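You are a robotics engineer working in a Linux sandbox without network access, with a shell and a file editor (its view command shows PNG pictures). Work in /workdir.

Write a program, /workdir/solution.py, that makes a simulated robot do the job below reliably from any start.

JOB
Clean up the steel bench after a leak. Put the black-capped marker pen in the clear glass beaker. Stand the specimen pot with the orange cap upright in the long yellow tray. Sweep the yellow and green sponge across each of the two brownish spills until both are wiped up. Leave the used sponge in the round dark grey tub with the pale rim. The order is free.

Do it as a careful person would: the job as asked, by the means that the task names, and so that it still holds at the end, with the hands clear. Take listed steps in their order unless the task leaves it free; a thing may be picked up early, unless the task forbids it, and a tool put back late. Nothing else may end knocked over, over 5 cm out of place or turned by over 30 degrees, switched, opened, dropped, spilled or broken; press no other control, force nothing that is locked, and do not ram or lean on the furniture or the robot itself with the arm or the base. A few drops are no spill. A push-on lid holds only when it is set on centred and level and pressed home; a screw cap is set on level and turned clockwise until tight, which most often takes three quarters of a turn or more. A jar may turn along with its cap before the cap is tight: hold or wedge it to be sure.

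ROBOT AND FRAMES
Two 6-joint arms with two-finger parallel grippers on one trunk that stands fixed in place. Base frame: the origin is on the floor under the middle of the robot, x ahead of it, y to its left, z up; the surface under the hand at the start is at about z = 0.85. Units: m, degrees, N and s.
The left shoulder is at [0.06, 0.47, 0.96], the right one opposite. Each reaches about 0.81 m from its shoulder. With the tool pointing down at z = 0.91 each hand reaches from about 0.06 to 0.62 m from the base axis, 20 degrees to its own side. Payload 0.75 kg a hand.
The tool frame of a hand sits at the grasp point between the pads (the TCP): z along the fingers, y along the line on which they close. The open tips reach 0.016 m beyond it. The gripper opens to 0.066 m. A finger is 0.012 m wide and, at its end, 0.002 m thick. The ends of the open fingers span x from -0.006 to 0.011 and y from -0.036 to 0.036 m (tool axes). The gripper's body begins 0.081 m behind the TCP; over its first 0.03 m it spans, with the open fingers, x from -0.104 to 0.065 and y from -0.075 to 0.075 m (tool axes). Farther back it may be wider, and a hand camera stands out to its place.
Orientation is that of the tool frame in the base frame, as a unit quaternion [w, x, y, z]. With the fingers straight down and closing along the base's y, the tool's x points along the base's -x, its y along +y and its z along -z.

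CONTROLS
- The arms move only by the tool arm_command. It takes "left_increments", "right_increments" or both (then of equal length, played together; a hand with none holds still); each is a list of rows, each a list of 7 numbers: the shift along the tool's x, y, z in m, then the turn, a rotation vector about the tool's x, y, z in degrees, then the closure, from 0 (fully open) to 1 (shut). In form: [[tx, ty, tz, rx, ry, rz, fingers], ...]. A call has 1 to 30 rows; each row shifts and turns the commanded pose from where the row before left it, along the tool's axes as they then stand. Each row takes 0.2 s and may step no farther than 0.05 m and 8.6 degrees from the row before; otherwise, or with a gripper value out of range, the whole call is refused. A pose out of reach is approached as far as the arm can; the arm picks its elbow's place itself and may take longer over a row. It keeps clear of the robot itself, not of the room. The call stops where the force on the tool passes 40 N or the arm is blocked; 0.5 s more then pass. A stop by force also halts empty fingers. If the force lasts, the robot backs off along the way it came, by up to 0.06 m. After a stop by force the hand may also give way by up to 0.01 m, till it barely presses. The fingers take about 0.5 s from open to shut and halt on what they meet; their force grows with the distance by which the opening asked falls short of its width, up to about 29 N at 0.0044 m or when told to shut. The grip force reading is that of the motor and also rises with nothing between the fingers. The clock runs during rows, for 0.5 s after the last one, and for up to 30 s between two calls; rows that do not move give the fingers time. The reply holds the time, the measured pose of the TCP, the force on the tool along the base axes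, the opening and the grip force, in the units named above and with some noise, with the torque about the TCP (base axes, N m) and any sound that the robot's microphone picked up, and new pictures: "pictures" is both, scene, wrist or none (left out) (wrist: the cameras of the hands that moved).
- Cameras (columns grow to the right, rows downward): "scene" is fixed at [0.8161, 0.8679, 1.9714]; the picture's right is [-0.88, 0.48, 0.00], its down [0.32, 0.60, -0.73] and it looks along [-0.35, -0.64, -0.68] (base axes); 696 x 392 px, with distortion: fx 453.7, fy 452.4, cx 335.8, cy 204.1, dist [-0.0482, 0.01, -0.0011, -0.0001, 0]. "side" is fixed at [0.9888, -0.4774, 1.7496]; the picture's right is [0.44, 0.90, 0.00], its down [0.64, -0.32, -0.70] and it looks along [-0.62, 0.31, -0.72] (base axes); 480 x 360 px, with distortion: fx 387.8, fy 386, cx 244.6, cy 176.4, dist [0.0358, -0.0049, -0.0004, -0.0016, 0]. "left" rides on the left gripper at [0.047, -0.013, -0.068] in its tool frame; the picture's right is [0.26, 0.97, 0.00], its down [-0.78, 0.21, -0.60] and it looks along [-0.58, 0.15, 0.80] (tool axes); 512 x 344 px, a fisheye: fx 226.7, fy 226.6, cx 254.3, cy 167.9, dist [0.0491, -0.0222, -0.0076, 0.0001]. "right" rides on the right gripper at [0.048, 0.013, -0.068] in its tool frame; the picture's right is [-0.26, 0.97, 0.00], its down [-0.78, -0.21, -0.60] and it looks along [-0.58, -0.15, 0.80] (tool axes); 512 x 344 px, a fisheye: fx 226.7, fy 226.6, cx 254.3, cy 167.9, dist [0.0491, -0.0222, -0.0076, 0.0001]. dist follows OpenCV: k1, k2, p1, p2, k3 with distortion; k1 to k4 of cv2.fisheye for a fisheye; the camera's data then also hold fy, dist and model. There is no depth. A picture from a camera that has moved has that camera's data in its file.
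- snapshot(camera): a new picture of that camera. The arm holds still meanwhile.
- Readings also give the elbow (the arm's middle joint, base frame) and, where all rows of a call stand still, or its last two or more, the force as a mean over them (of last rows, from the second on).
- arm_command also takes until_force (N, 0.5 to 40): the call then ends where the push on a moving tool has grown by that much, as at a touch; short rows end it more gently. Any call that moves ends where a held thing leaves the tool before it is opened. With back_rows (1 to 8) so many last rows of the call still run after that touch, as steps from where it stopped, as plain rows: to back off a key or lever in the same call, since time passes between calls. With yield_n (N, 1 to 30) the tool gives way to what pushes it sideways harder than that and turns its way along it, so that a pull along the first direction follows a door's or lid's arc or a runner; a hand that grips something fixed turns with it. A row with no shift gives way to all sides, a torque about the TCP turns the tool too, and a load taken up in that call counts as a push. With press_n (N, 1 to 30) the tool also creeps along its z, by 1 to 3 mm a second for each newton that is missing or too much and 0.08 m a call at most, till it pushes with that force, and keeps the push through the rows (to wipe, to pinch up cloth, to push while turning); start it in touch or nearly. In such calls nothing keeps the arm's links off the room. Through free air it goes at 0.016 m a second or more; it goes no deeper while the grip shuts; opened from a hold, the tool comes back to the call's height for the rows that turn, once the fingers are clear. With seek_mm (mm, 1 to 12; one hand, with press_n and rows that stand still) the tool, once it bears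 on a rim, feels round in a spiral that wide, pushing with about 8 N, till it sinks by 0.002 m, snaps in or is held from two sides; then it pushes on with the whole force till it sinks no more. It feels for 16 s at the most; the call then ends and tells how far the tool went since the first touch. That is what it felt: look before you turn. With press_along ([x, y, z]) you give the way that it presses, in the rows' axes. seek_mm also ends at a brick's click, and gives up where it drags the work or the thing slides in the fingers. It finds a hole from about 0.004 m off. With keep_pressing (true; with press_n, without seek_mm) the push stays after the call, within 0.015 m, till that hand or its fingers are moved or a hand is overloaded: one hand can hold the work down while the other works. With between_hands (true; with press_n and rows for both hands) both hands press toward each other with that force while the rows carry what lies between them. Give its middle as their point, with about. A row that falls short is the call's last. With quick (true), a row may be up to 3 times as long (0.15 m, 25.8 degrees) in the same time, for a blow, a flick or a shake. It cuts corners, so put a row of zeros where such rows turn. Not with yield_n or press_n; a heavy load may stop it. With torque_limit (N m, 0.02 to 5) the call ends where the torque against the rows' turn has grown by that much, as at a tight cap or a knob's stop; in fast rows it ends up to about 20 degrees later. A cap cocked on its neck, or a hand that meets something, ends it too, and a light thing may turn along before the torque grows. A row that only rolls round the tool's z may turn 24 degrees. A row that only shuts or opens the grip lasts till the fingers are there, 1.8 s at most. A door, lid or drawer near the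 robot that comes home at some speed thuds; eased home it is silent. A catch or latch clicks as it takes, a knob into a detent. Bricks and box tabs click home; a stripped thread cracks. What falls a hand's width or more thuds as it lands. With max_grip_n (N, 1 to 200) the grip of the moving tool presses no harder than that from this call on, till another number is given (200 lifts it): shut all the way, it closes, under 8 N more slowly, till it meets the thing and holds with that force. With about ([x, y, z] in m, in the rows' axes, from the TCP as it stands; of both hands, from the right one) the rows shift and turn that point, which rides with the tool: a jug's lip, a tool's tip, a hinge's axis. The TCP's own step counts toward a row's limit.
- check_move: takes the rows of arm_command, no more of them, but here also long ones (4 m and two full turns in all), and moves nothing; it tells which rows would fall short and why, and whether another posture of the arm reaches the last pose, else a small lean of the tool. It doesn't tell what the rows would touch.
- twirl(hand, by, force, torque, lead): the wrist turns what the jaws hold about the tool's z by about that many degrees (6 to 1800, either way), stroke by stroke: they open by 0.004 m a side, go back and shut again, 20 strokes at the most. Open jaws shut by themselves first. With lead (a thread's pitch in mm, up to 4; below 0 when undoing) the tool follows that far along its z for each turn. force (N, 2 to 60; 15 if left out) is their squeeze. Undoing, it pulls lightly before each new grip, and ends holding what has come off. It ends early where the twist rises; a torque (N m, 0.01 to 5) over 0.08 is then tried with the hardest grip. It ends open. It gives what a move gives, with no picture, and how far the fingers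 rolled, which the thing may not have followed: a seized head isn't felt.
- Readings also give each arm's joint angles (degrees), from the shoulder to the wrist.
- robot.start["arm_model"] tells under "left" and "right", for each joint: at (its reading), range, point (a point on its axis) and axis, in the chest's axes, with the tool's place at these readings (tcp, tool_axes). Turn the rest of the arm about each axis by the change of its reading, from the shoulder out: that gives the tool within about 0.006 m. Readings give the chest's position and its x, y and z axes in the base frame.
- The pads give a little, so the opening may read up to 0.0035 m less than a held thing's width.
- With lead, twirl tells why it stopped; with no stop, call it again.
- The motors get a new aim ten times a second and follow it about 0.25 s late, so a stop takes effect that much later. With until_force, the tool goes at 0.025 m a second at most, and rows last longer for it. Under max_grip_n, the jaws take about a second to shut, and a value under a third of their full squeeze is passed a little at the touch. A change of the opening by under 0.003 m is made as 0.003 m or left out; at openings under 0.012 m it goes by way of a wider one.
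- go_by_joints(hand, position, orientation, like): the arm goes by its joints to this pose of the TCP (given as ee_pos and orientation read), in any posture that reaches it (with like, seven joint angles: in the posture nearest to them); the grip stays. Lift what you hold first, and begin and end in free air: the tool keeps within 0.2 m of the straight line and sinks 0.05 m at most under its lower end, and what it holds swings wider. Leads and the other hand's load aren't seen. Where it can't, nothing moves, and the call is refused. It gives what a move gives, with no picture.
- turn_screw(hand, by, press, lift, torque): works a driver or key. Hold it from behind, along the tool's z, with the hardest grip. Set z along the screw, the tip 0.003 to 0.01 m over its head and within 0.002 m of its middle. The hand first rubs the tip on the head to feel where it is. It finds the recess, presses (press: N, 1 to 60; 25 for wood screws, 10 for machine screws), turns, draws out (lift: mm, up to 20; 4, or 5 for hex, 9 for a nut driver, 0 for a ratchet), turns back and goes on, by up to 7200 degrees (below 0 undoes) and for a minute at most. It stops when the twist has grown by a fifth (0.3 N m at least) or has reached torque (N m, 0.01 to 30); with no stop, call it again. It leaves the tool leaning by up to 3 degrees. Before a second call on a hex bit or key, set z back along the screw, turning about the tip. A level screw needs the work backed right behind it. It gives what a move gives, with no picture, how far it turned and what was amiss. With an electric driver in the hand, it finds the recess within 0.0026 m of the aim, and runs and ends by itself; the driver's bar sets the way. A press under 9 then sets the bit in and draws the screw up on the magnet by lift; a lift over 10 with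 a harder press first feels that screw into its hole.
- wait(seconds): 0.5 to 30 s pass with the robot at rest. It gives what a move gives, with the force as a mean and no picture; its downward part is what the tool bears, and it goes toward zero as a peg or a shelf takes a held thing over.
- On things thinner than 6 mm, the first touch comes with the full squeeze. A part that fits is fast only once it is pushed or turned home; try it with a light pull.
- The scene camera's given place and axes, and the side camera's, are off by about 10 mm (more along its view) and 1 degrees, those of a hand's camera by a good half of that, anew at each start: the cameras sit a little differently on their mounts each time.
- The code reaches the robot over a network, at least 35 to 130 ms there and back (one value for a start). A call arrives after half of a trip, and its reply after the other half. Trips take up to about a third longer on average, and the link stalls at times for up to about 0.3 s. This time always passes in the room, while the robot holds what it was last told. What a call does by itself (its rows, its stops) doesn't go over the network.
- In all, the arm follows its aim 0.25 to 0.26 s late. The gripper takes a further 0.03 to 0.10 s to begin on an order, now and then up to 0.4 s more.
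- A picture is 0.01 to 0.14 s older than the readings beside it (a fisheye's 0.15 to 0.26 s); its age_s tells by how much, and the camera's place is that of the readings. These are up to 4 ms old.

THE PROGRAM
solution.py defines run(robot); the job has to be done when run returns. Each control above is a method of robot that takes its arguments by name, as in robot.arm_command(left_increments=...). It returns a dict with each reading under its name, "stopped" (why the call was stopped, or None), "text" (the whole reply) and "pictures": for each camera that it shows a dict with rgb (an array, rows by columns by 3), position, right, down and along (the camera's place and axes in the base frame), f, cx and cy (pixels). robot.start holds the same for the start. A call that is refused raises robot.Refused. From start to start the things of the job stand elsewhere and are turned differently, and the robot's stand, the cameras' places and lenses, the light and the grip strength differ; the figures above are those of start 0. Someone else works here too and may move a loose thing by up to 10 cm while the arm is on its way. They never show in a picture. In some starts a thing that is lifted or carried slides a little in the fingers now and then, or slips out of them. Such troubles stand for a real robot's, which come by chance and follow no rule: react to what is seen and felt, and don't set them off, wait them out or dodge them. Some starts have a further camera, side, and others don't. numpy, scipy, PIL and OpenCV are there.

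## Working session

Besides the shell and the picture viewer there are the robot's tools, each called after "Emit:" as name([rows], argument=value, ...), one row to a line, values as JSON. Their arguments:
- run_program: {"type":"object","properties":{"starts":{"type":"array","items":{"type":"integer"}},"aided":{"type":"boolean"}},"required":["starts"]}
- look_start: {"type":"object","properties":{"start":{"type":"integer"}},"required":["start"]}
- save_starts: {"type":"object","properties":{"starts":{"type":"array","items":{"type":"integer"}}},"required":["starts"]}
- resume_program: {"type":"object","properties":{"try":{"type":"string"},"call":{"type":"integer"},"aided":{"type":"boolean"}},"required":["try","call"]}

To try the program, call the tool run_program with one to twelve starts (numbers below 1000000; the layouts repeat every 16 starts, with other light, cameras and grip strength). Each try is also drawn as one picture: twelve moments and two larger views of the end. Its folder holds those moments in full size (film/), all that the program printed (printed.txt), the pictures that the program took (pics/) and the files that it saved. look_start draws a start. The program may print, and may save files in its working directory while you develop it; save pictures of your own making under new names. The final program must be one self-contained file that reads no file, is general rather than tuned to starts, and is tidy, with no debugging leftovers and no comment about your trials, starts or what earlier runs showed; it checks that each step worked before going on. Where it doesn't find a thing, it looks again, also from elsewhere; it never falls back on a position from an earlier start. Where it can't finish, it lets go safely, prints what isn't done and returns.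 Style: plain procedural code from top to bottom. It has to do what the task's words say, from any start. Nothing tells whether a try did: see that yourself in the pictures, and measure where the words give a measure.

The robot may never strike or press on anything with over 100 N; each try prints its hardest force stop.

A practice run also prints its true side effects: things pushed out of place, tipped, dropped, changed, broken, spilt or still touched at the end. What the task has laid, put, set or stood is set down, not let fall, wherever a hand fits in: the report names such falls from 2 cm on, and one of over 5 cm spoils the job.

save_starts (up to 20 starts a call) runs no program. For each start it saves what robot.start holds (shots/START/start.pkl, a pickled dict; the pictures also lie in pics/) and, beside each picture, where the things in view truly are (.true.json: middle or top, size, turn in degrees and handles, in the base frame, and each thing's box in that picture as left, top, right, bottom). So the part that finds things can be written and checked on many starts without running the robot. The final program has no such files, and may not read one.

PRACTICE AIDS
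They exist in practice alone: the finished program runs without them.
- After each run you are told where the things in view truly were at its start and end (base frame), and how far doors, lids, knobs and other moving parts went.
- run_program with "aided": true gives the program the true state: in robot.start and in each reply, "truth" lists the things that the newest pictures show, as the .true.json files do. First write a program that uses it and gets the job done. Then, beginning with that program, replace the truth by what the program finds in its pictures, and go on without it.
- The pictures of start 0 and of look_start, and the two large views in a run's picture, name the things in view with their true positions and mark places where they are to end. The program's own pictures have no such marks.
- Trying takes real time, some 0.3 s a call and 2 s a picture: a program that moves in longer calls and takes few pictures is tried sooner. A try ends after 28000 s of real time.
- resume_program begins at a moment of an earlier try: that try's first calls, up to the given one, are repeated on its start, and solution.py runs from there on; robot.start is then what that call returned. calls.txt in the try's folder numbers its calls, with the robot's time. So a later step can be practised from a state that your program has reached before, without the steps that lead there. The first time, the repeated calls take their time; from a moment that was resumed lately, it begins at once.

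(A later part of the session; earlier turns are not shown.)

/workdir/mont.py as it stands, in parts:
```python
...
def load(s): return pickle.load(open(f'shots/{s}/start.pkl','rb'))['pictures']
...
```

View /workdir/v/scene_0.png

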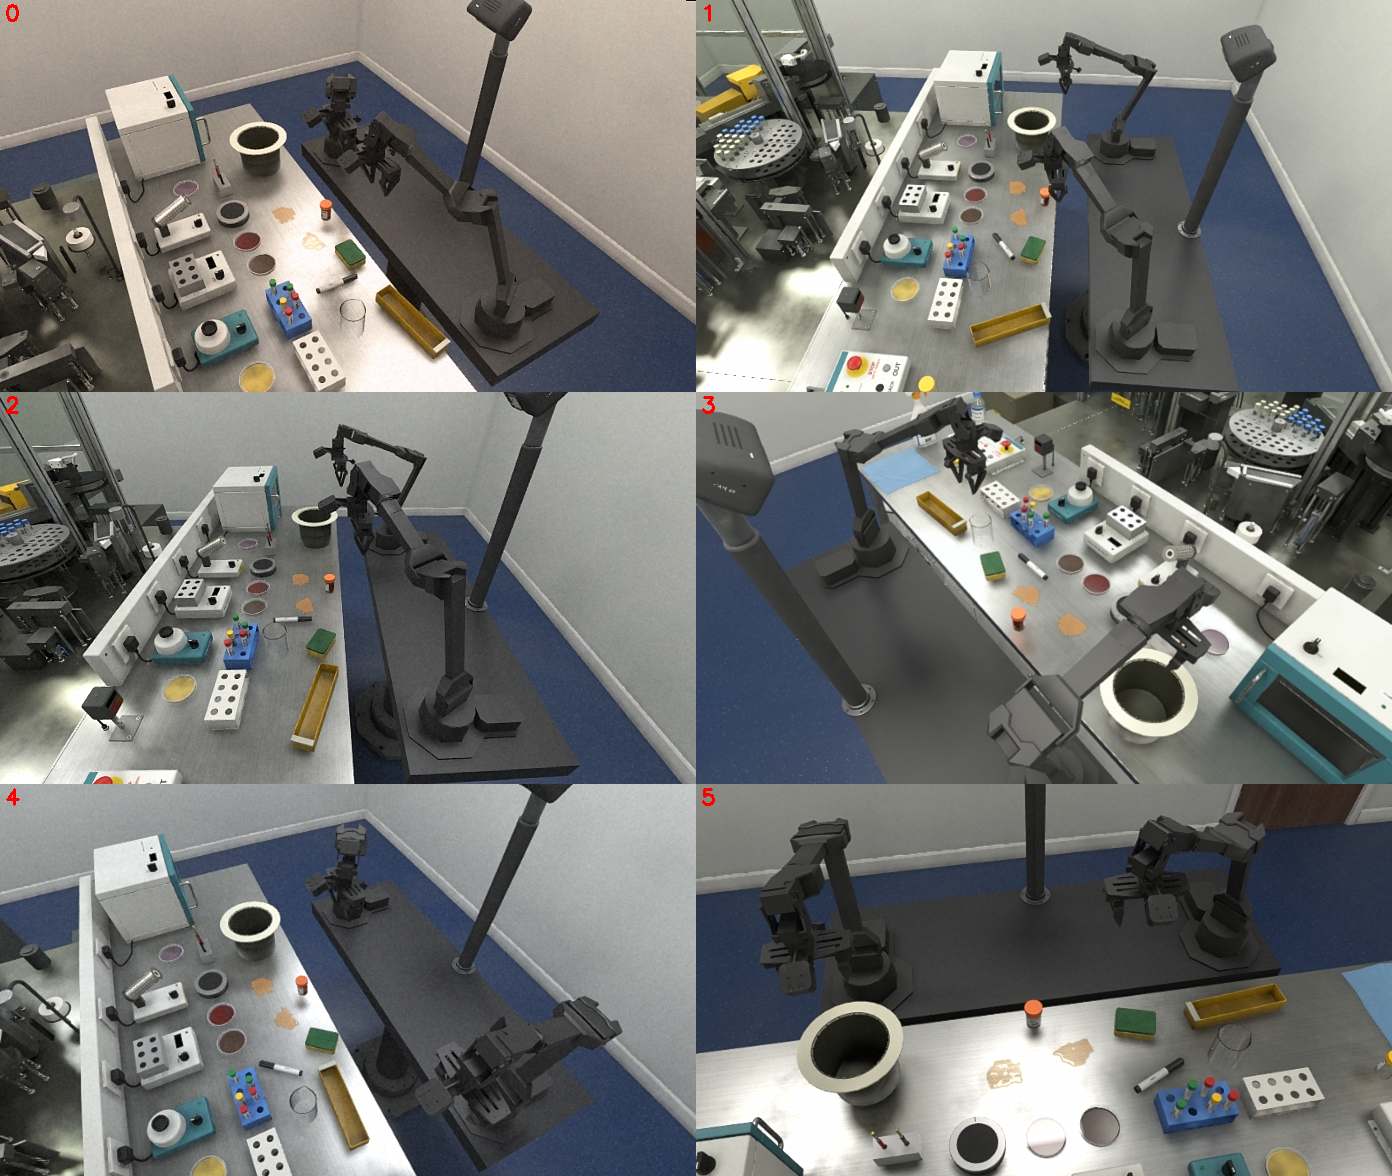

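View /workdir/v/scene_1.png

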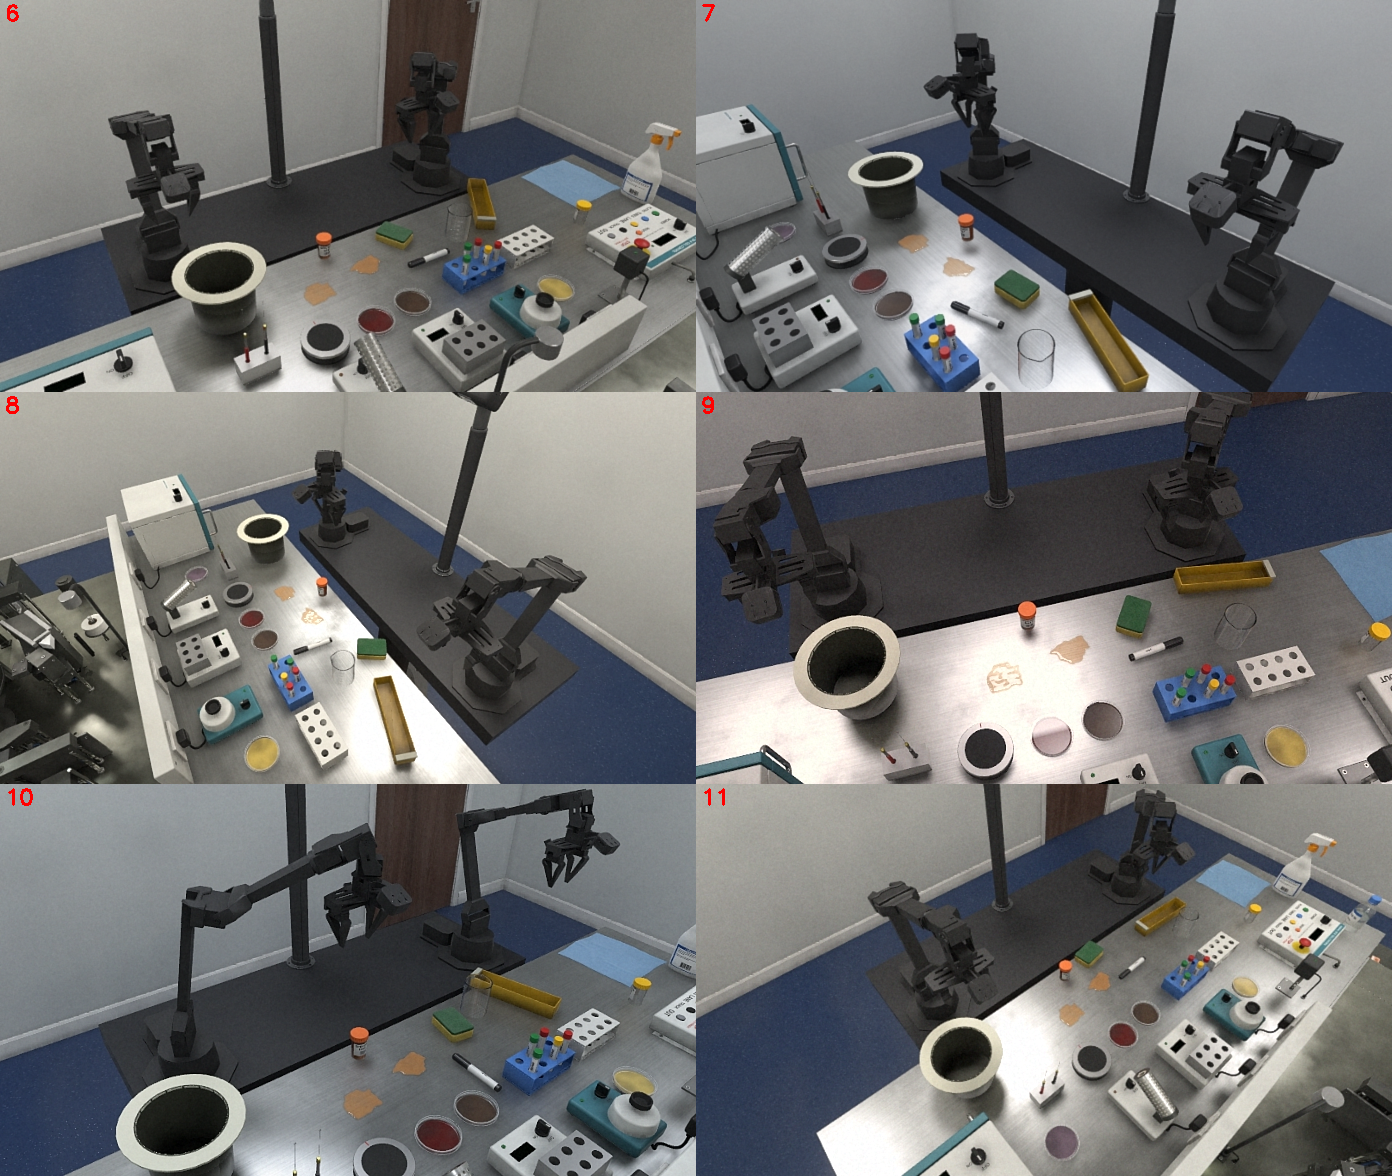

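View /workdir/v/scene_2.png

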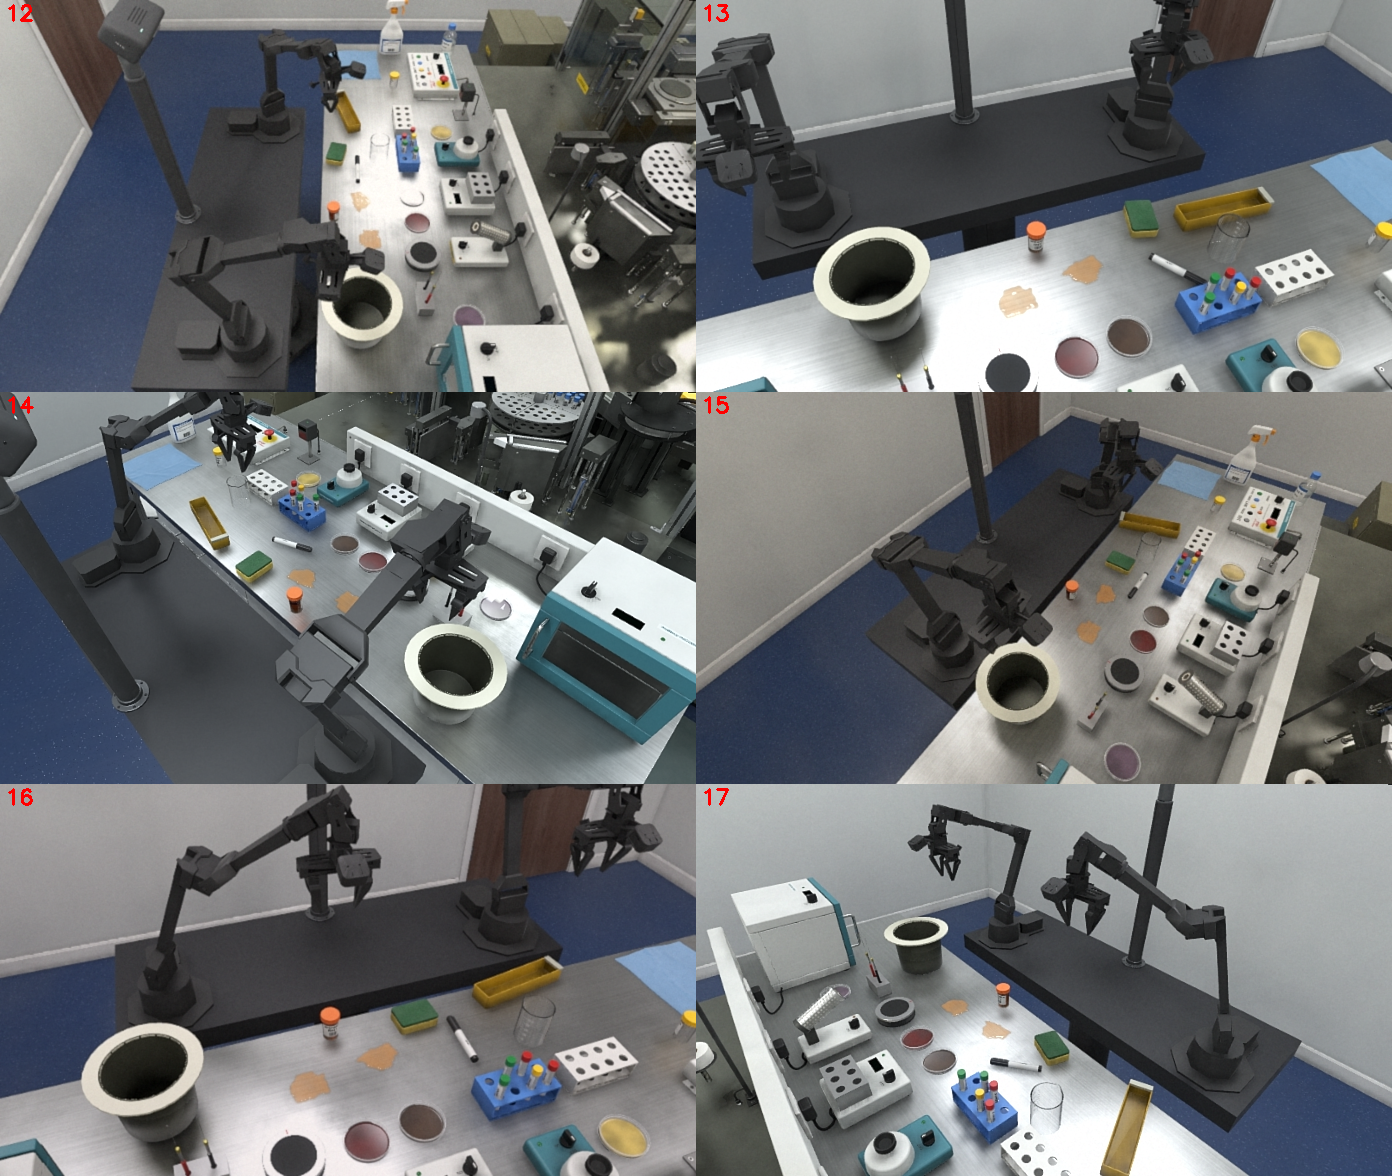

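View /workdir/v/left_0.png

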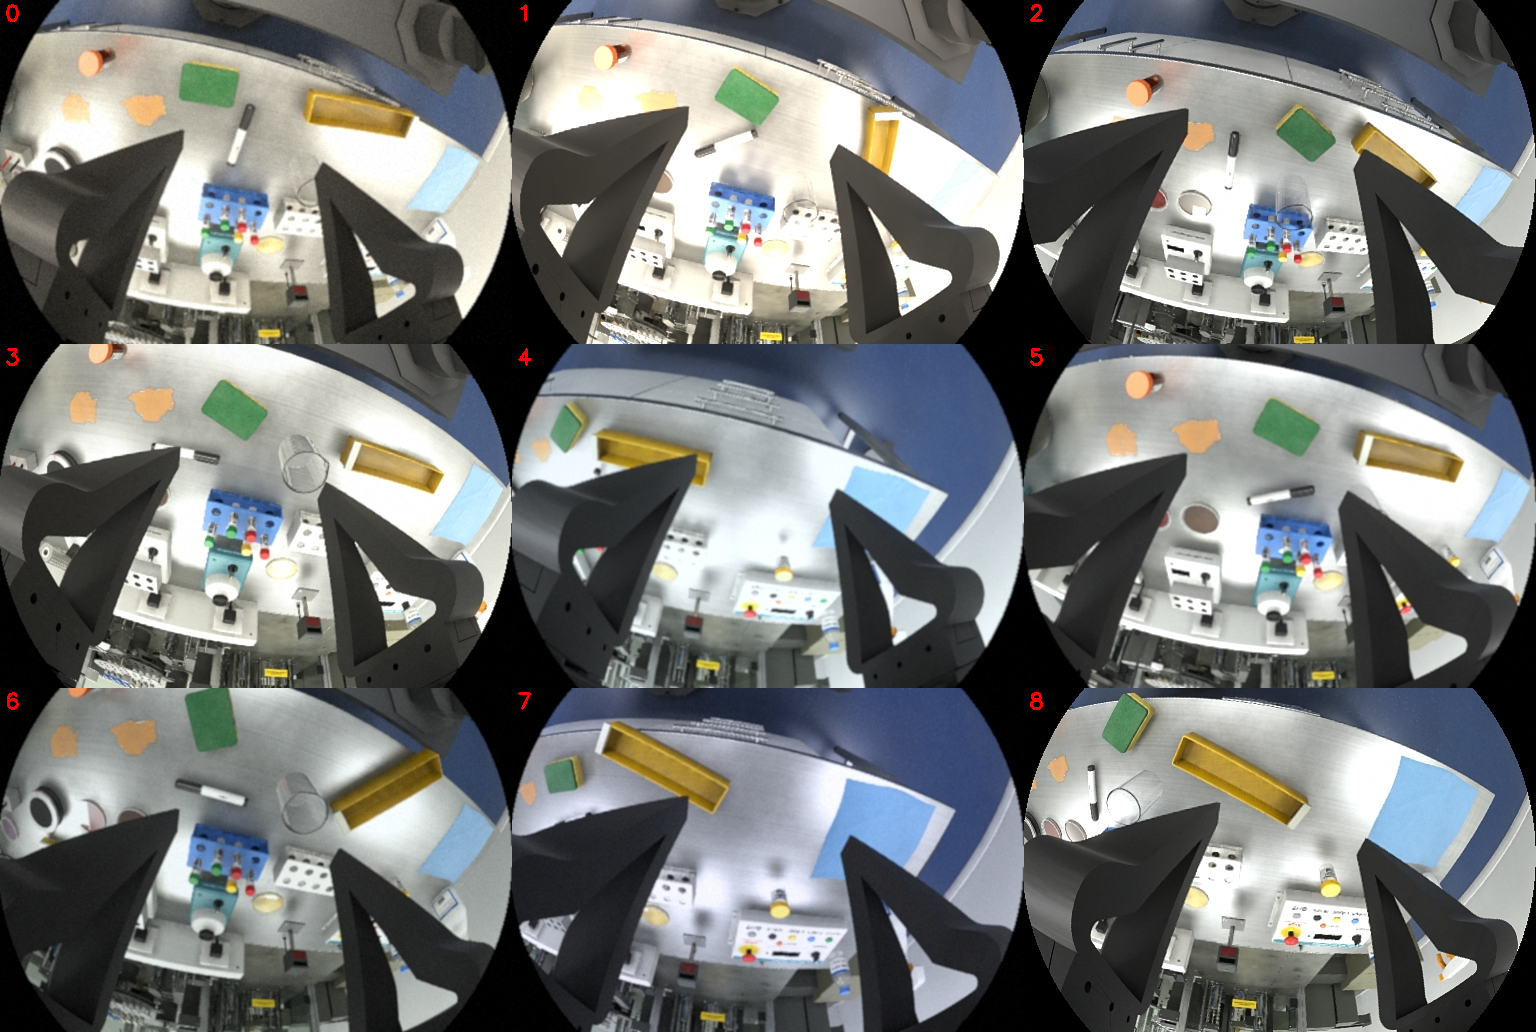

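View /workdir/v/side_0.png

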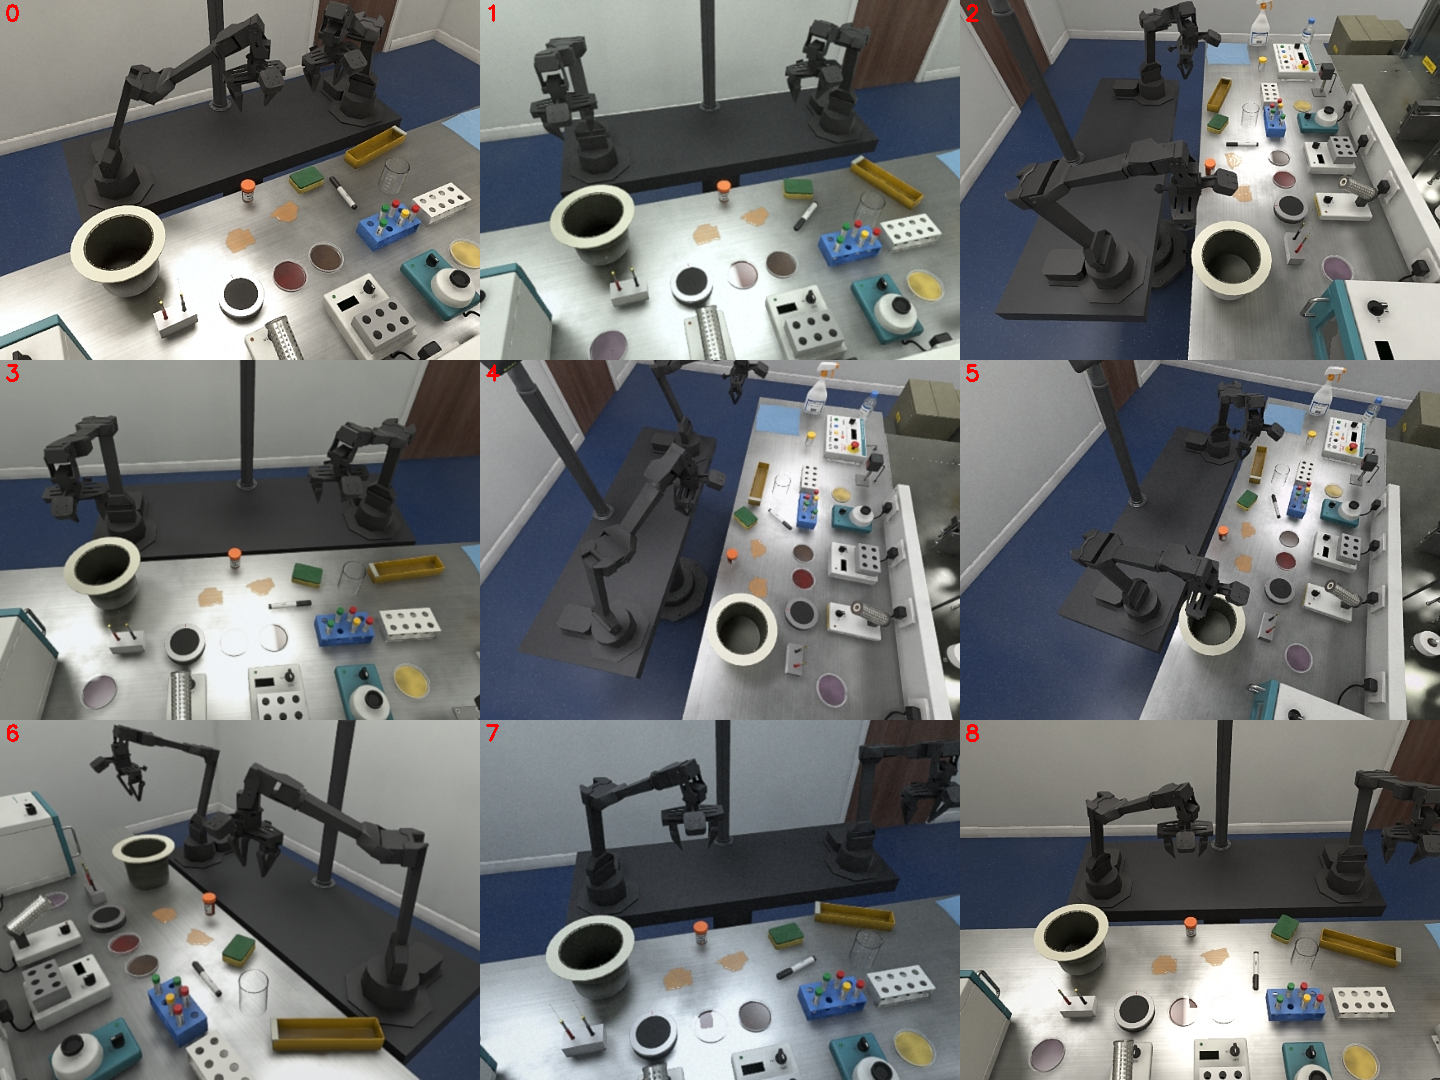

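View /workdir/v/right_0.png

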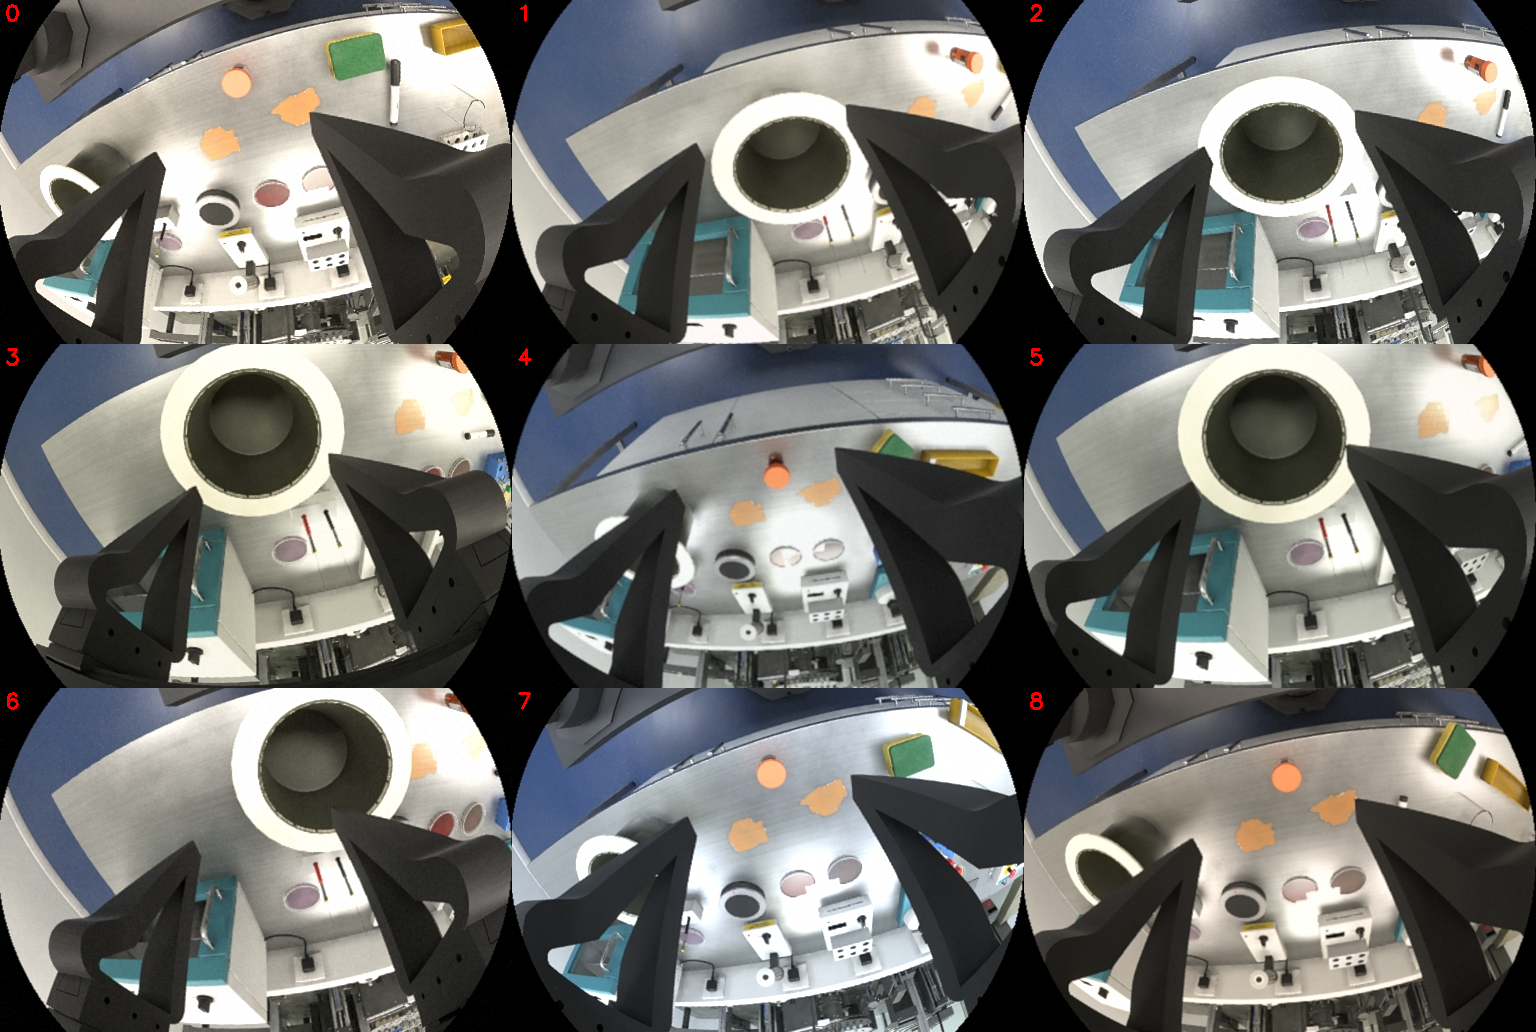

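```bash
cd /workdir; python3 - <<'E'
import pickle,numpy as np,json
for s in range(0,20):
    st=pickle.load(open(f'/workdir/shots/{s}/start.pkl','rb'))
    P=st['pictures']
    from scipy.spatial.transform import Rotation as R
    out=[]
    for h in('left','right'):
        q=st[h+'_orientation'];Rm=R.from_quat([*q[1:],q[0]]).as_matrix()
        p=P[h]
        out.append((Rm.T@(p['position']-st[h+'_ee_pos'])).round(4).tolist()+(Rm.T@p['along']).round(3).tolist()+[p['f'],p['cx'],p['cy']])
    print(s,*out,P['scene']['f'],P['side']['f'])
E
```

```text
0 [0.047, -0.0132, -0.0683, -0.576, 0.154, 0.803, 226.7, 254.3, 167.9] [0.0478, 0.0133, -0.0676, -0.578, -0.154, 0.802, 226.7, 254.3, 167.9] 453.7 387.8
1 [0.0478, -0.013, -0.0682, -0.577, 0.154, 0.802, 226.7, 254.3, 167.9] [0.0474, 0.013, -0.0677, -0.577, -0.153, 0.802, 226.7, 254.3, 167.9] 397.6 376.4
2 [0.0486, -0.0127, -0.0681, -0.578, 0.154, 0.802, 226.7, 254.3, 167.9] [0.0474, 0.0128, -0.068, -0.578, -0.15, 0.802, 226.7, 254.3, 167.9] 308.9 310.4
3 [0.047, -0.0126, -0.0678, -0.579, 0.152, 0.801, 226.7, 254.3, 167.9] [0.0427, 0.0111, -0.0611, -0.577, -0.153, 0.802, 226.7, 254.3, 167.9] 423.0 361.7
4 [0.0478, -0.0126, -0.0679, -0.579, 0.152, 0.801, 226.7, 254.3, 167.9] [0.0474, 0.013, -0.068, -0.578, -0.154, 0.801, 226.7, 254.3, 167.9] 344.1 280.6
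5 [0.0473, -0.0125, -0.0677, -0.578, 0.154, 0.802, 226.7, 254.3, 167.9] [0.0478, 0.0123, -0.0674, -0.578, -0.152, 0.802, 226.7, 254.3, 167.9] 518.2 273.6
6 [0.0472, -0.0134, -0.0679, -0.577, 0.154, 0.802, 226.7, 254.3, 167.9] [0.0481, 0.0128, -0.0676, -0.578, -0.151, 0.802, 226.7, 254.3, 167.9] 518.2 362.2
7 [0.0473, -0.0121, -0.068, -0.575, 0.153, 0.804, 226.7, 254.3, 167.9] [0.0475, 0.0127, -0.0678, -0.578, -0.153, 0.802, 226.7, 254.3, 167.9] 422.6 370.7
8 [0.047, -0.0128, -0.0675, -0.576, 0.153, 0.803, 226.7, 254.3, 167.9] [0.0482, 0.0128, -0.0679, -0.577, -0.154, 0.802, 226.7, 254.3, 167.9] 332.5 358.9
9 [0.0471, -0.0125, -0.0681, -0.576, 0.153, 0.803, 226.7, 254.3, 167.9] [0.0481, 0.0122, -0.0678, -0.577, -0.152, 0.802, 226.7, 254.3, 167.9] 518.2 373.5
10 [0.0474, -0.0131, -0.0683, -0.576, 0.152, 0.803, 226.7, 254.3, 167.9] [0.0477, 0.0132, -0.068, -0.576, -0.154, 0.803, 226.7, 254.3, 167.9] 518.2 335.3
11 [0.0474, -0.012, -0.0681, -0.577, 0.151, 0.802, 226.7, 254.3, 167.9] [0.0474, 0.0121, -0.0677, -0.577, -0.153, 0.802, 226.7, 254.3, 167.9] 362.0 337.6
12 [0.047, -0.0129, -0.0678, -0.578, 0.153, 0.802, 226.7, 254.3, 167.9] [0.048, 0.0126, -0.0679, -0.578, -0.152, 0.802, 226.7, 254.3, 167.9] 456.2 286.2
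13 [0.0471, -0.013, -0.0681, -0.576, 0.153, 0.803, 226.7, 254.3, 167.9] [0.048, 0.0124, -0.0676, -0.577, -0.152, 0.802, 226.7, 254.3, 167.9] 518.2 338.8
14 [0.0469, -0.0122, -0.0677, -0.576, 0.153, 0.803, 226.7, 254.3, 167.9] [0.0461, 0.0116, -0.0654, -0.577, -0.153, 0.803, 226.7, 254.3, 167.9] 455.1 298.8
15 [0.0479, -0.0121, -0.0681, -0.578, 0.153, 0.801, 226.7, 254.3, 167.9] [0.047, 0.0123, -0.0679, -0.577, -0.152, 0.803, 226.7, 254.3, 167.9] 337.8 378.7
16 [0.0473, -0.0131, -0.0679, -0.576, 0.151, 0.803, 226.7, 254.3, 167.9] [0.0478, 0.0131, -0.0678, -0.577, -0.156, 0.802, 226.7, 254.3, 167.9] 515.8 303.1
17 [0.0472, -0.012, -0.0677, -0.578, 0.152, 0.802, 226.7, 254.3, 167.9] [0.0475, 0.0121, -0.0679, -0.577, -0.154, 0.802, 226.7, 254.3, 167.9] 387.4 447.3
18 [0.0473, -0.012, -0.0679, -0.577, 0.153, 0.802, 226.7, 254.3, 167.9] [0.0475, 0.0122, -0.0677, -0.577, -0.154, 0.802, 226.7, 254.3, 167.9] 421.7 397.7
19 [0.0469, -0.0127, -0.068, -0.576, 0.151, 0.804, 226.7, 254.3, 167.9] [0.0482, 0.0127, -0.0678, -0.576, -0.153, 0.803, 226.7, 254.3, 167.9] 518.2 366.2
```

```bash
cd /workdir; cat > geo.py <<'E'
import numpy as np, cv2, pickle, json
from scipy.spatial.transform import Rotation as Rot
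def cam_R(p): 
    R=np.column_stack([p['right'],p['down'],p['along']]); u,_,v=np.linalg.svd(R); return u@v
def project(p,X,R=None,C=None):
    R=cam_R(p) if R is None else R; C=np.asarray(p['position']) if C is None else C
    c=(np.asarray(X,float)-C)@R; k=p['dist']
    if p['model']=='fisheye':
        r=np.hypot(c[...,0],c[...,1])+1e-12; t=np.arctan2(r,c[...,2]); t2=t*t
        s=t*(1+t2*(k[0]+t2*(k[1]+t2*(k[2]+t2*k[3]))))/r
        x,y=c[...,0]*s,c[...,1]*s
    else:
        a,b=c[...,0]/c[...,2],c[...,1]/c[...,2]; r2=a*a+b*b; s=1+r2*(k[0]+r2*(k[1]+r2*k[4]))
        x=a*s+2*k[2]*a*b+k[3]*(r2+2*a*a); y=b*s+k[2]*(r2+2*b*b)+2*k[3]*a*b
    return np.stack([p['f']*x+p['cx'],p['fy']*y+p['cy']],-1)
def quatR(q): return Rot.from_quat([*q[1:],q[0]]).as_matrix()
E
python3 - <<'E'
from geo import *
from scipy.optimize import least_squares
for s in range(20):
    st=pickle.load(open(f'shots/{s}/start.pkl','rb'))
    for c in('left','right','scene'):
        p=st['pictures'][c]; T=json.load(open(f'shots/{s}/pics/000_{c}.true.json'))['things']
        X=[];U=[]
        for t in T:
            if t['name'] in('tube cap','pot cap','sponge') :
                b=t['box']; X.append(t['centre']); U.append([(b[0]+b[2])/2,(b[1]+b[3])/2])
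        if len(X)<2: continue
        X=np.array(X);U=np.array(U)
        R=cam_R(p)
        f=lambda w:(project(p,X,Rot.from_rotvec(w).as_matrix()@R)-U).ravel()
        r=least_squares(f,np.zeros(3),loss='soft_l1')
        print(s,c,len(X),np.degrees(r.x).round(1),'res0 %.1f res %.1f'%(np.abs(f(np.zeros(3))).mean(),np.abs(r.fun).mean()), st.get(c+'_joint angles'))
E
```

```text
0 left 7 [2.2 1.8 1.1] res0 7.6 res 0.7 [59.9, 20.9, 0.0, 37.6, 0.1, 122.3, 59.8]Traceback (most recent call last):
  File "<stdin>", line 10, in <module>
KeyError: 'box'
```

```bash
cd /workdir; python3 - <<'E'
from geo import *
from scipy.optimize import least_squares
for s in range(20):
    st=pickle.load(open(f'shots/{s}/start.pkl','rb'))
    for c in('left','right','scene'):
        p=st['pictures'][c]; T=json.load(open(f'shots/{s}/pics/000_{c}.true.json'))['things']
        X=[];U=[]
        for t in T:
            if t['name'] in('tube cap','pot cap','sponge') and 'box' in t:
                b=t['box']; X.append(t['centre']); U.append([(b[0]+b[2])/2,(b[1]+b[3])/2])
        if len(X)<2: continue
        X=np.array(X);U=np.array(U)
        R=cam_R(p)
        f=lambda w:(project(p,X,Rot.from_rotvec(w).as_matrix()@R)-U).ravel()
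        r=least_squares(f,np.zeros(3),loss='soft_l1')
        print(s,c,len(X),np.degrees(r.x).round(1),'res0 %.1f res %.1f'%(np.abs(f(np.zeros(3))).mean(),np.abs(r.fun).mean()), st.get(c+'_joint angles'))
E
```

```text
0 left 7 [2.2 1.8 1.1] res0 7.6 res 0.7 [59.9, 20.9, 0.0, 37.6, 0.1, 122.3, 59.8]
0 right 2 [ 1.8 -0.7 -2.5] res0 4.4 res 0.9 [60.0, 24.2, 0.0, 31.9, 0.0, 124.6, 59.9]
0 scene 7 [ 0.4 -0.2 -0.4] res0 2.8 res 0.5 None
1 left 7 [-1.   0.9  3.1] res0 5.1 res 0.4 [49.8, 11.0, 0.0, 52.6, 0.2, 117.1, 49.9]
1 right 2 [ 4.4  4.5 -4.3] res0 11.2 res 2.1 [0.0, -19.3, 0.0, 90.8, -0.1, 108.9, -0.1]
1 scene 7 [ 0.5 -0.   0.1] res0 2.1 res 0.2 None
2 left 4 [-0.3  1.5  0.3] res0 3.7 res 1.6 [59.7, 17.7, 0.0, 42.5, 0.1, 120.3, 59.6]
2 right 2 [2.1 1.  1.8] res0 8.7 res 2.3 [0.0, -19.3, 0.0, 90.7, -0.1, 108.9, 0.2]
2 scene 4 [ 0.1 -0.1  0.7] res0 2.1 res 0.1 None
3 left 6 [-1.2  0.3  0.2] res0 2.5 res 0.6 [49.5, 8.2, 0.0, 56.5, -0.1, 116.0, 49.4]
3 right 2 [ 6.3  6.3 -2.1] res0 8.9 res 1.4 [0.0, -19.3, 0.0, 90.7, 0.0, 108.9, -0.1]
3 scene 6 [0.2 0.5 1.7] res0 6.7 res 0.2 None
4 right 2 [ 2.5 -2.6 -3.6] res0 9.8 res 2.8 [59.7, 15.0, 0.0, 46.7, 0.0, 118.9, 59.6]
4 scene 2 [ 0.5  0.4 -0.2] res0 2.5 res 0.2 None
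5 left 6 [ 0.9  1.6 -2.7] res0 5.0 res 0.4 [59.6, 16.7, 0.0, 44.2, 0.1, 119.8, 59.6]
5 right 2 [ 3.2  3.8 -0.5] res0 9.2 res 3.0 [0.0, -19.2, 0.0, 90.8, -0.1, 108.9, -0.2]
5 scene 6 [-0.5  0.5 -1.1] res0 0.9 res 0.1 None
6 left 6 [ 1.2 -1.7  1.4] res0 6.9 res 0.5 [49.3, 4.9, 0.0, 60.8, 0.0, 114.9, 49.1]
6 scene 6 [ 0.2  0.4 -0.2] res0 2.7 res 0.2 None
7 left 2 [ 1.5  0.7 -2.4] res0 4.8 res 0.4 [0.1, -18.1, 0.0, 86.4, -0.1, 112.2, 0.1]
7 right 2 [ 1.7 -0.7 -3.8] res0 5.1 res 0.1 [49.7, 11.1, 0.0, 52.4, 0.0, 117.1, 49.6]
7 scene 2 [-0.5  0.2 -0.6] res0 3.4 res 0.2 None
8 left 2 [-0.5 -2.1 -3.9] res0 7.4 res 0.4 [-0.1, -18.1, 0.0, 86.5, 0.0, 112.1, 0.1]
8 right 2 [0.  0.7 2.1] res0 3.5 res 0.4 [59.6, 14.1, 0.0, 48.0, 0.0, 118.5, 59.5]
8 scene 4 [-1.  -1.9 -1.2] res0 3.5 res 0.6 None
9 left 6 [ 1.2 -3.7  1.9] res0 10.6 res 0.4 [36.7, -6.0, 0.0, 73.9, 0.0, 112.6, 36.6]
9 scene 6 [-0.1  0.1  0.3] res0 2.3 res 0.3 None
10 left 2 [-1.2 -1.  -0.6] res0 3.9 res 1.4 [-0.1, -18.2, 0.0, 86.6, 0.0, 112.1, -0.2]
10 right 2 [-2.2  1.9  3.2] res0 9.3 res 0.8 [59.5, 10.5, 0.0, 53.2, 0.0, 116.9, 59.4]
10 scene 5 [ 0.1 -0.9 -0.1] res0 4.8 res 0.5 None
11 left 6 [ 2.1 -1.2 -2.1] res0 3.7 res 0.3 [49.5, 7.4, 0.0, 57.5, 0.0, 115.6, 49.4]
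11 scene 6 [-0.9 -0.1  0.3] res0 4.6 res 0.1 None
12 left 6 [ 2.2 -4.1 -1.3] res0 9.9 res 1.0 [49.3, 5.5, 0.0, 60.1, 0.0, 115.1, 49.2]
12 scene 6 [-0.2  0.3 -0.2] res0 1.2 res 0.2 None
13 left 6 [ 0.2  1.5 -0.8] res0 3.6 res 0.3 [36.2, -7.5, 0.0, 70.9, 0.1, 117.2, 36.1]
13 scene 6 [ 1.4 -0.   0.2] res0 8.0 res 0.3 None
14 left 6 [ 2.7  1.1 -1.6] res0 4.2 res 0.8 [49.8, 10.9, 0.0, 52.7, 0.0, 117.1, 49.7]
14 scene 6 [ 0.   0.5 -0. ] res0 1.9 res 0.3 None
15 left 6 [ 0.  -1.5 -2.1] res0 6.0 res 1.3 [59.8, 20.1, 0.0, 38.8, 0.0, 121.8, 59.7]
15 scene 6 [0.3 1.8 0.8] res0 8.1 res 0.3 None
16 left 2 [-0.5  2.5  1.5] res0 4.7 res 0.0 [-0.2, -18.2, 0.0, 86.7, 0.0, 111.9, -0.2]
16 right 2 [ 0.6 -0.1 -2.5] res0 1.6 res 0.5 [60.0, 24.4, 0.0, 31.6, 0.0, 124.6, 60.0]
16 scene 5 [ 0.1 -0.1 -0.6] res0 3.1 res 0.2 None
17 left 4 [-0.6  1.6  2.3] res0 5.9 res 2.0 [59.7, 18.1, 0.0, 42.0, 0.1, 120.6, 59.7]
17 right 3 [3.7 0.9 0.6] res0 8.0 res 2.0 [0.0, -19.2, 0.0, 90.8, -0.2, 108.9, -0.1]
17 scene 4 [0.7 0.6 0.3] res0 2.2 res 0.2 None
18 left 7 [0.6 0.7 1.1] res0 3.5 res 0.3 [49.7, 9.7, 0.0, 54.5, 0.0, 116.5, 49.6]
18 right 2 [ 2.9 -0.4  2.6] res0 8.6 res 0.3 [60.2, 25.9, 0.0, 29.0, 0.0, 125.5, 60.1]
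18 scene 7 [-0.2  1.1  0. ] res0 3.5 res 0.3 None
19 left 6 [-2.9  2.1  0.3] res0 8.5 res 0.4 [49.9, 11.3, 0.0, 52.0, 0.0, 117.3, 49.8]
19 right 2 [ 5.9  7.4 -3. ] res0 7.3 res 1.4 [-0.1, -19.3, 0.0, 90.7, -0.1, 108.9, 0.1]
19 scene 6 [ 0.6 -0.7 -0.1] res0 5.2 res 0.2 None
```

```bash
cd /workdir; cat > kin.py <<'E'
import numpy as np
from scipy.spatial.transform import Rotation as Rot
UP=np.array([0,0,1.])
SH={'left':np.array([0.06,0.47,0.96]),'right':np.array([0.06,-0.47,0.96])}
SG={'left':-1,'right':1}
L1,L2,L3,OFF=0.3059,0.300,0.1997,np.radians(11.31)
def rot(ax,deg): return Rot.from_rotvec(np.asarray(ax,float)*np.radians(deg)).as_matrix()
RD=np.diag([-1.,1,-1])
def fk_model(model,chest,q):
    R=np.eye(3);t=np.zeros(3)
    for a,p,at,qq in zip(model['axis'],model['point'],model['at'],q):
        a=np.array(a,float);p=np.array(p,float)
        if not a.any(): continue
        Ri=rot(a/np.linalg.norm(a),qq-at); t=t+R@(p-Ri@p); R=R@Ri
    return chest+R@np.array(model['tcp'])+t, R@np.array(model['tool_axes']).T
def fk(hand,q):
    s=SG[hand]; Y=[0,1,0];Z=[0,0,1]
    R=rot(Z,s*q[0])@rot(Y,q[1]); e=SH[hand]+R@rot(Y,11.31)@UP*L1
    R=R@rot(Y,q[3]); w=e+R@UP*L2
    R=R@rot(Z,s*q[4])@rot(Y,q[5])@rot(Z,s*q[6])
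    return w+R@UP*L3,R,e,w
def ik(hand,p,R):
    s=SG[hand]; d=p-R[:,2]*L3-SH[hand]; r=np.hypot(d[0],d[1]); D=np.linalg.norm(d)
    c=(D*D-L1*L1-L2*L2)/(2*L1*L2)
    if abs(c)>1: return []
    bend=np.arccos(c); az=np.degrees(np.arctan2(d[1],d[0]))
    up=np.arctan2(r,d[2])-np.arctan2(L2*np.sin(bend),L1+L2*c)
    q2=np.degrees(up-OFF); q4=np.degrees(bend+OFF)
    W=(rot([0,0,1],az)@rot([0,1,0],q2+q4)).T@R
    b=np.degrees(np.arccos(np.clip(W[2,2],-1,1))); a=np.degrees(np.arctan2(W[1,2],W[0,2])); g=np.degrees(np.arctan2(W[2,1],-W[2,0]))
    wr=lambda x:(x+180)%360-180
    return [np.array([s*az,q2,0,q4,s*a,b,s*g]),np.array([s*az,q2,0,q4,wr(s*a+180),-b,wr(s*g+180)])]
E
python3 - <<'E'
from kin import *; from geo import *
rng=np.random.default_rng(0)
for s in(0,1,7):
  st=pickle.load(open(f'shots/{s}/start.pkl','rb'))
  for h in('left','right'):
    for k in range(2):
        q=np.array([rng.uniform(-60,60),rng.uniform(-30,50),0,rng.uniform(30,120),rng.uniform(-90,90),rng.uniform(20,120),rng.uniform(-170,170)])
        p,R=fk_model(st['arm_model'][h],np.array([0,0,.96]),q); p2,R2,_,_=fk(h,q)
        print(h,(p-p2).round(4),np.degrees(Rot.from_matrix(R.T@R2).as_rotvec()).round(2),(ik(h,p2,R2)[0]-q).round(2))
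E
cat > solution.py <<'E'
import numpy as np, pickle
from scipy.spatial.transform import Rotation as Rot
def rot(ax,deg): return Rot.from_rotvec(np.asarray(ax,float)*np.radians(deg)).as_matrix()
RD=np.diag([-1.,1,-1])
def quatR(q): return Rot.from_quat([*q[1:],q[0]]).as_matrix()
def run(robot):
    log=[robot.start]
    st={'r':robot.start}
    cmd={h:(np.array(robot.start[h+'_ee_pos']),quatR(robot.start[h+'_orientation'])) for h in('left','right')}
    def go(h,p,R,g=0,pic='wrist'):
        p0,R0=cmd[h]; p=np.array(p,float)
        w=Rot.from_matrix(R0.T@R).as_rotvec()
        n=int(max(1,np.ceil(np.linalg.norm(p-p0)/0.03),np.ceil(np.degrees(np.linalg.norm(w))/8)))
        rows=[];Rk=R0
        for k in range(n):
            rows.append([*(Rk.T@(p-p0)/n),*np.degrees(w/n),g]); Rk=Rk@Rot.from_rotvec(w/n).as_matrix()
        rows+=[[0]*6+[g]]*2
        r=robot.arm_command(**{h+'_increments':[[float(x) for x in a] for a in rows]},pictures=pic)
        cmd[h]=(p,R); r['cmd']=(h,p,R,g); log.append(r)
        print(h,'t',r['time_s'],'cmd',p,'err',(np.array(r[h+'_ee_pos'])-p).round(4),np.degrees(Rot.from_matrix(quatR(r[h+'_orientation'])@R.T).as_rotvec()).round(1),r[h+'_joint angles'],r[h+'_contact_force'],r['stopped'])
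        return r
    Z=[0,0,1];Y=[0,1,0]
    r=go('right',[0.3,-0.47,1.16],RD,pic='none'); print(r['text'])
    r=go('left',[0.3,0.15,1.12],RD); print(r['text']); print(r.keys()); print(r['truth'])
    for k in range(2): go('left',[0.3,0.15,1.12],RD,pic='none')
    go('left',[0.3,0.3,1.12],RD)
    go('left',[0.3,0.45,1.12],RD)
    go('left',[0.4,0.35,1.10],RD)
    go('left',[0.4,0.2,1.05],rot(Z,-40)@RD)
    go('left',[0.4,0.2,1.05],rot(Z,40)@RD)
    go('left',[0.42,0.2,1.05],rot(Z,100)@RD)
    go('left',[0.3,0.2,1.0],rot(Z,0)@RD)
    go('left',[0.3,0.1,0.96],rot(Z,0)@RD)
    go('left',[0.3,0.1,0.96],rot(Z,0)@RD,g=0.5)
    go('left',[0.3,0.1,0.96],rot(Z,0)@RD,g=1)
    go('left',[0.3,0.0,1.0],rot(Z,-60)@rot(Y,-30)@RD)
    go('left',[0.3,0.3,1.12],RD)
    go('left',[0.3,0.47,1.16],RD)
    go('right',[0.35,-0.35,1.15],RD)
    go('right',[0.3,-0.15,1.12],RD)
    go('right',[0.3,-0.05,1.05],RD)
    go('right',[0.35,-0.12,1.0],RD)
    go('right',[0.35,-0.12,1.0],rot(Z,60)@RD)
    go('right',[0.35,-0.12,1.0],rot(Z,60)@RD,pic='both')
    print(robot.check_move(right_increments=[[0,0.3,0,0,0,0,0]]))
    pickle.dump(log,open('log.pkl','wb'))
E
```

```text
left [-0.0004  0.0002  0.    ] [0.   0.05 0.05] [ 0. -0.  0.  0.  0.  0.  0.]
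left [-0.0003  0.      0.0003] [0.   0.04 0.05] [-0.  0.  0. -0.  0.  0.  0.]
right [-0.0002 -0.0003 -0.0002] [ 0.    0.04 -0.04] [ 0.  0.  0. -0.  0.  0. -0.]
right [-0.0004  0.0001  0.0001] [-0.    0.04 -0.04] [ 0.  0.  0. -0. -0.  0. -0.]
left [-0.0005  0.0001 -0.    ] [0.   0.04 0.05] [ 0. -0.  0. -0.  0.  0.  0.]
left [-0.0004  0.0001  0.0001] [-0.01  0.04  0.05] [ 0. -0.  0.  0. -0.  0.  0.]
right [-0.0002  0.0001  0.0002] [-0.01  0.04 -0.05] [-0.  0.  0. -0.  0.  0. -0.]
right [-0.0004 -0.0002  0.    ] [ 0.    0.05 -0.04] [ 0. -0.  0.  0.  0. -0. -0.]
left [-0.0003 -0.0003  0.0003] [-0.    0.06  0.04] [ 0. -0.  0.  0. -0.  0.  0.]
left [-0.0004 -0.0001 -0.0001] [-0.01  0.04  0.05] [-0. -0.  0.  0.  0.  0.  0.]
right [-0.0004  0.     -0.0001] [-0.01  0.04 -0.04] [ 0. -0.  0.  0.  0.  0. -0.]
right [-0.0003  0.0002  0.0005] [ 0.01  0.05 -0.04] [ 0.  0.  0.  0.  0. -0.  0.]
```

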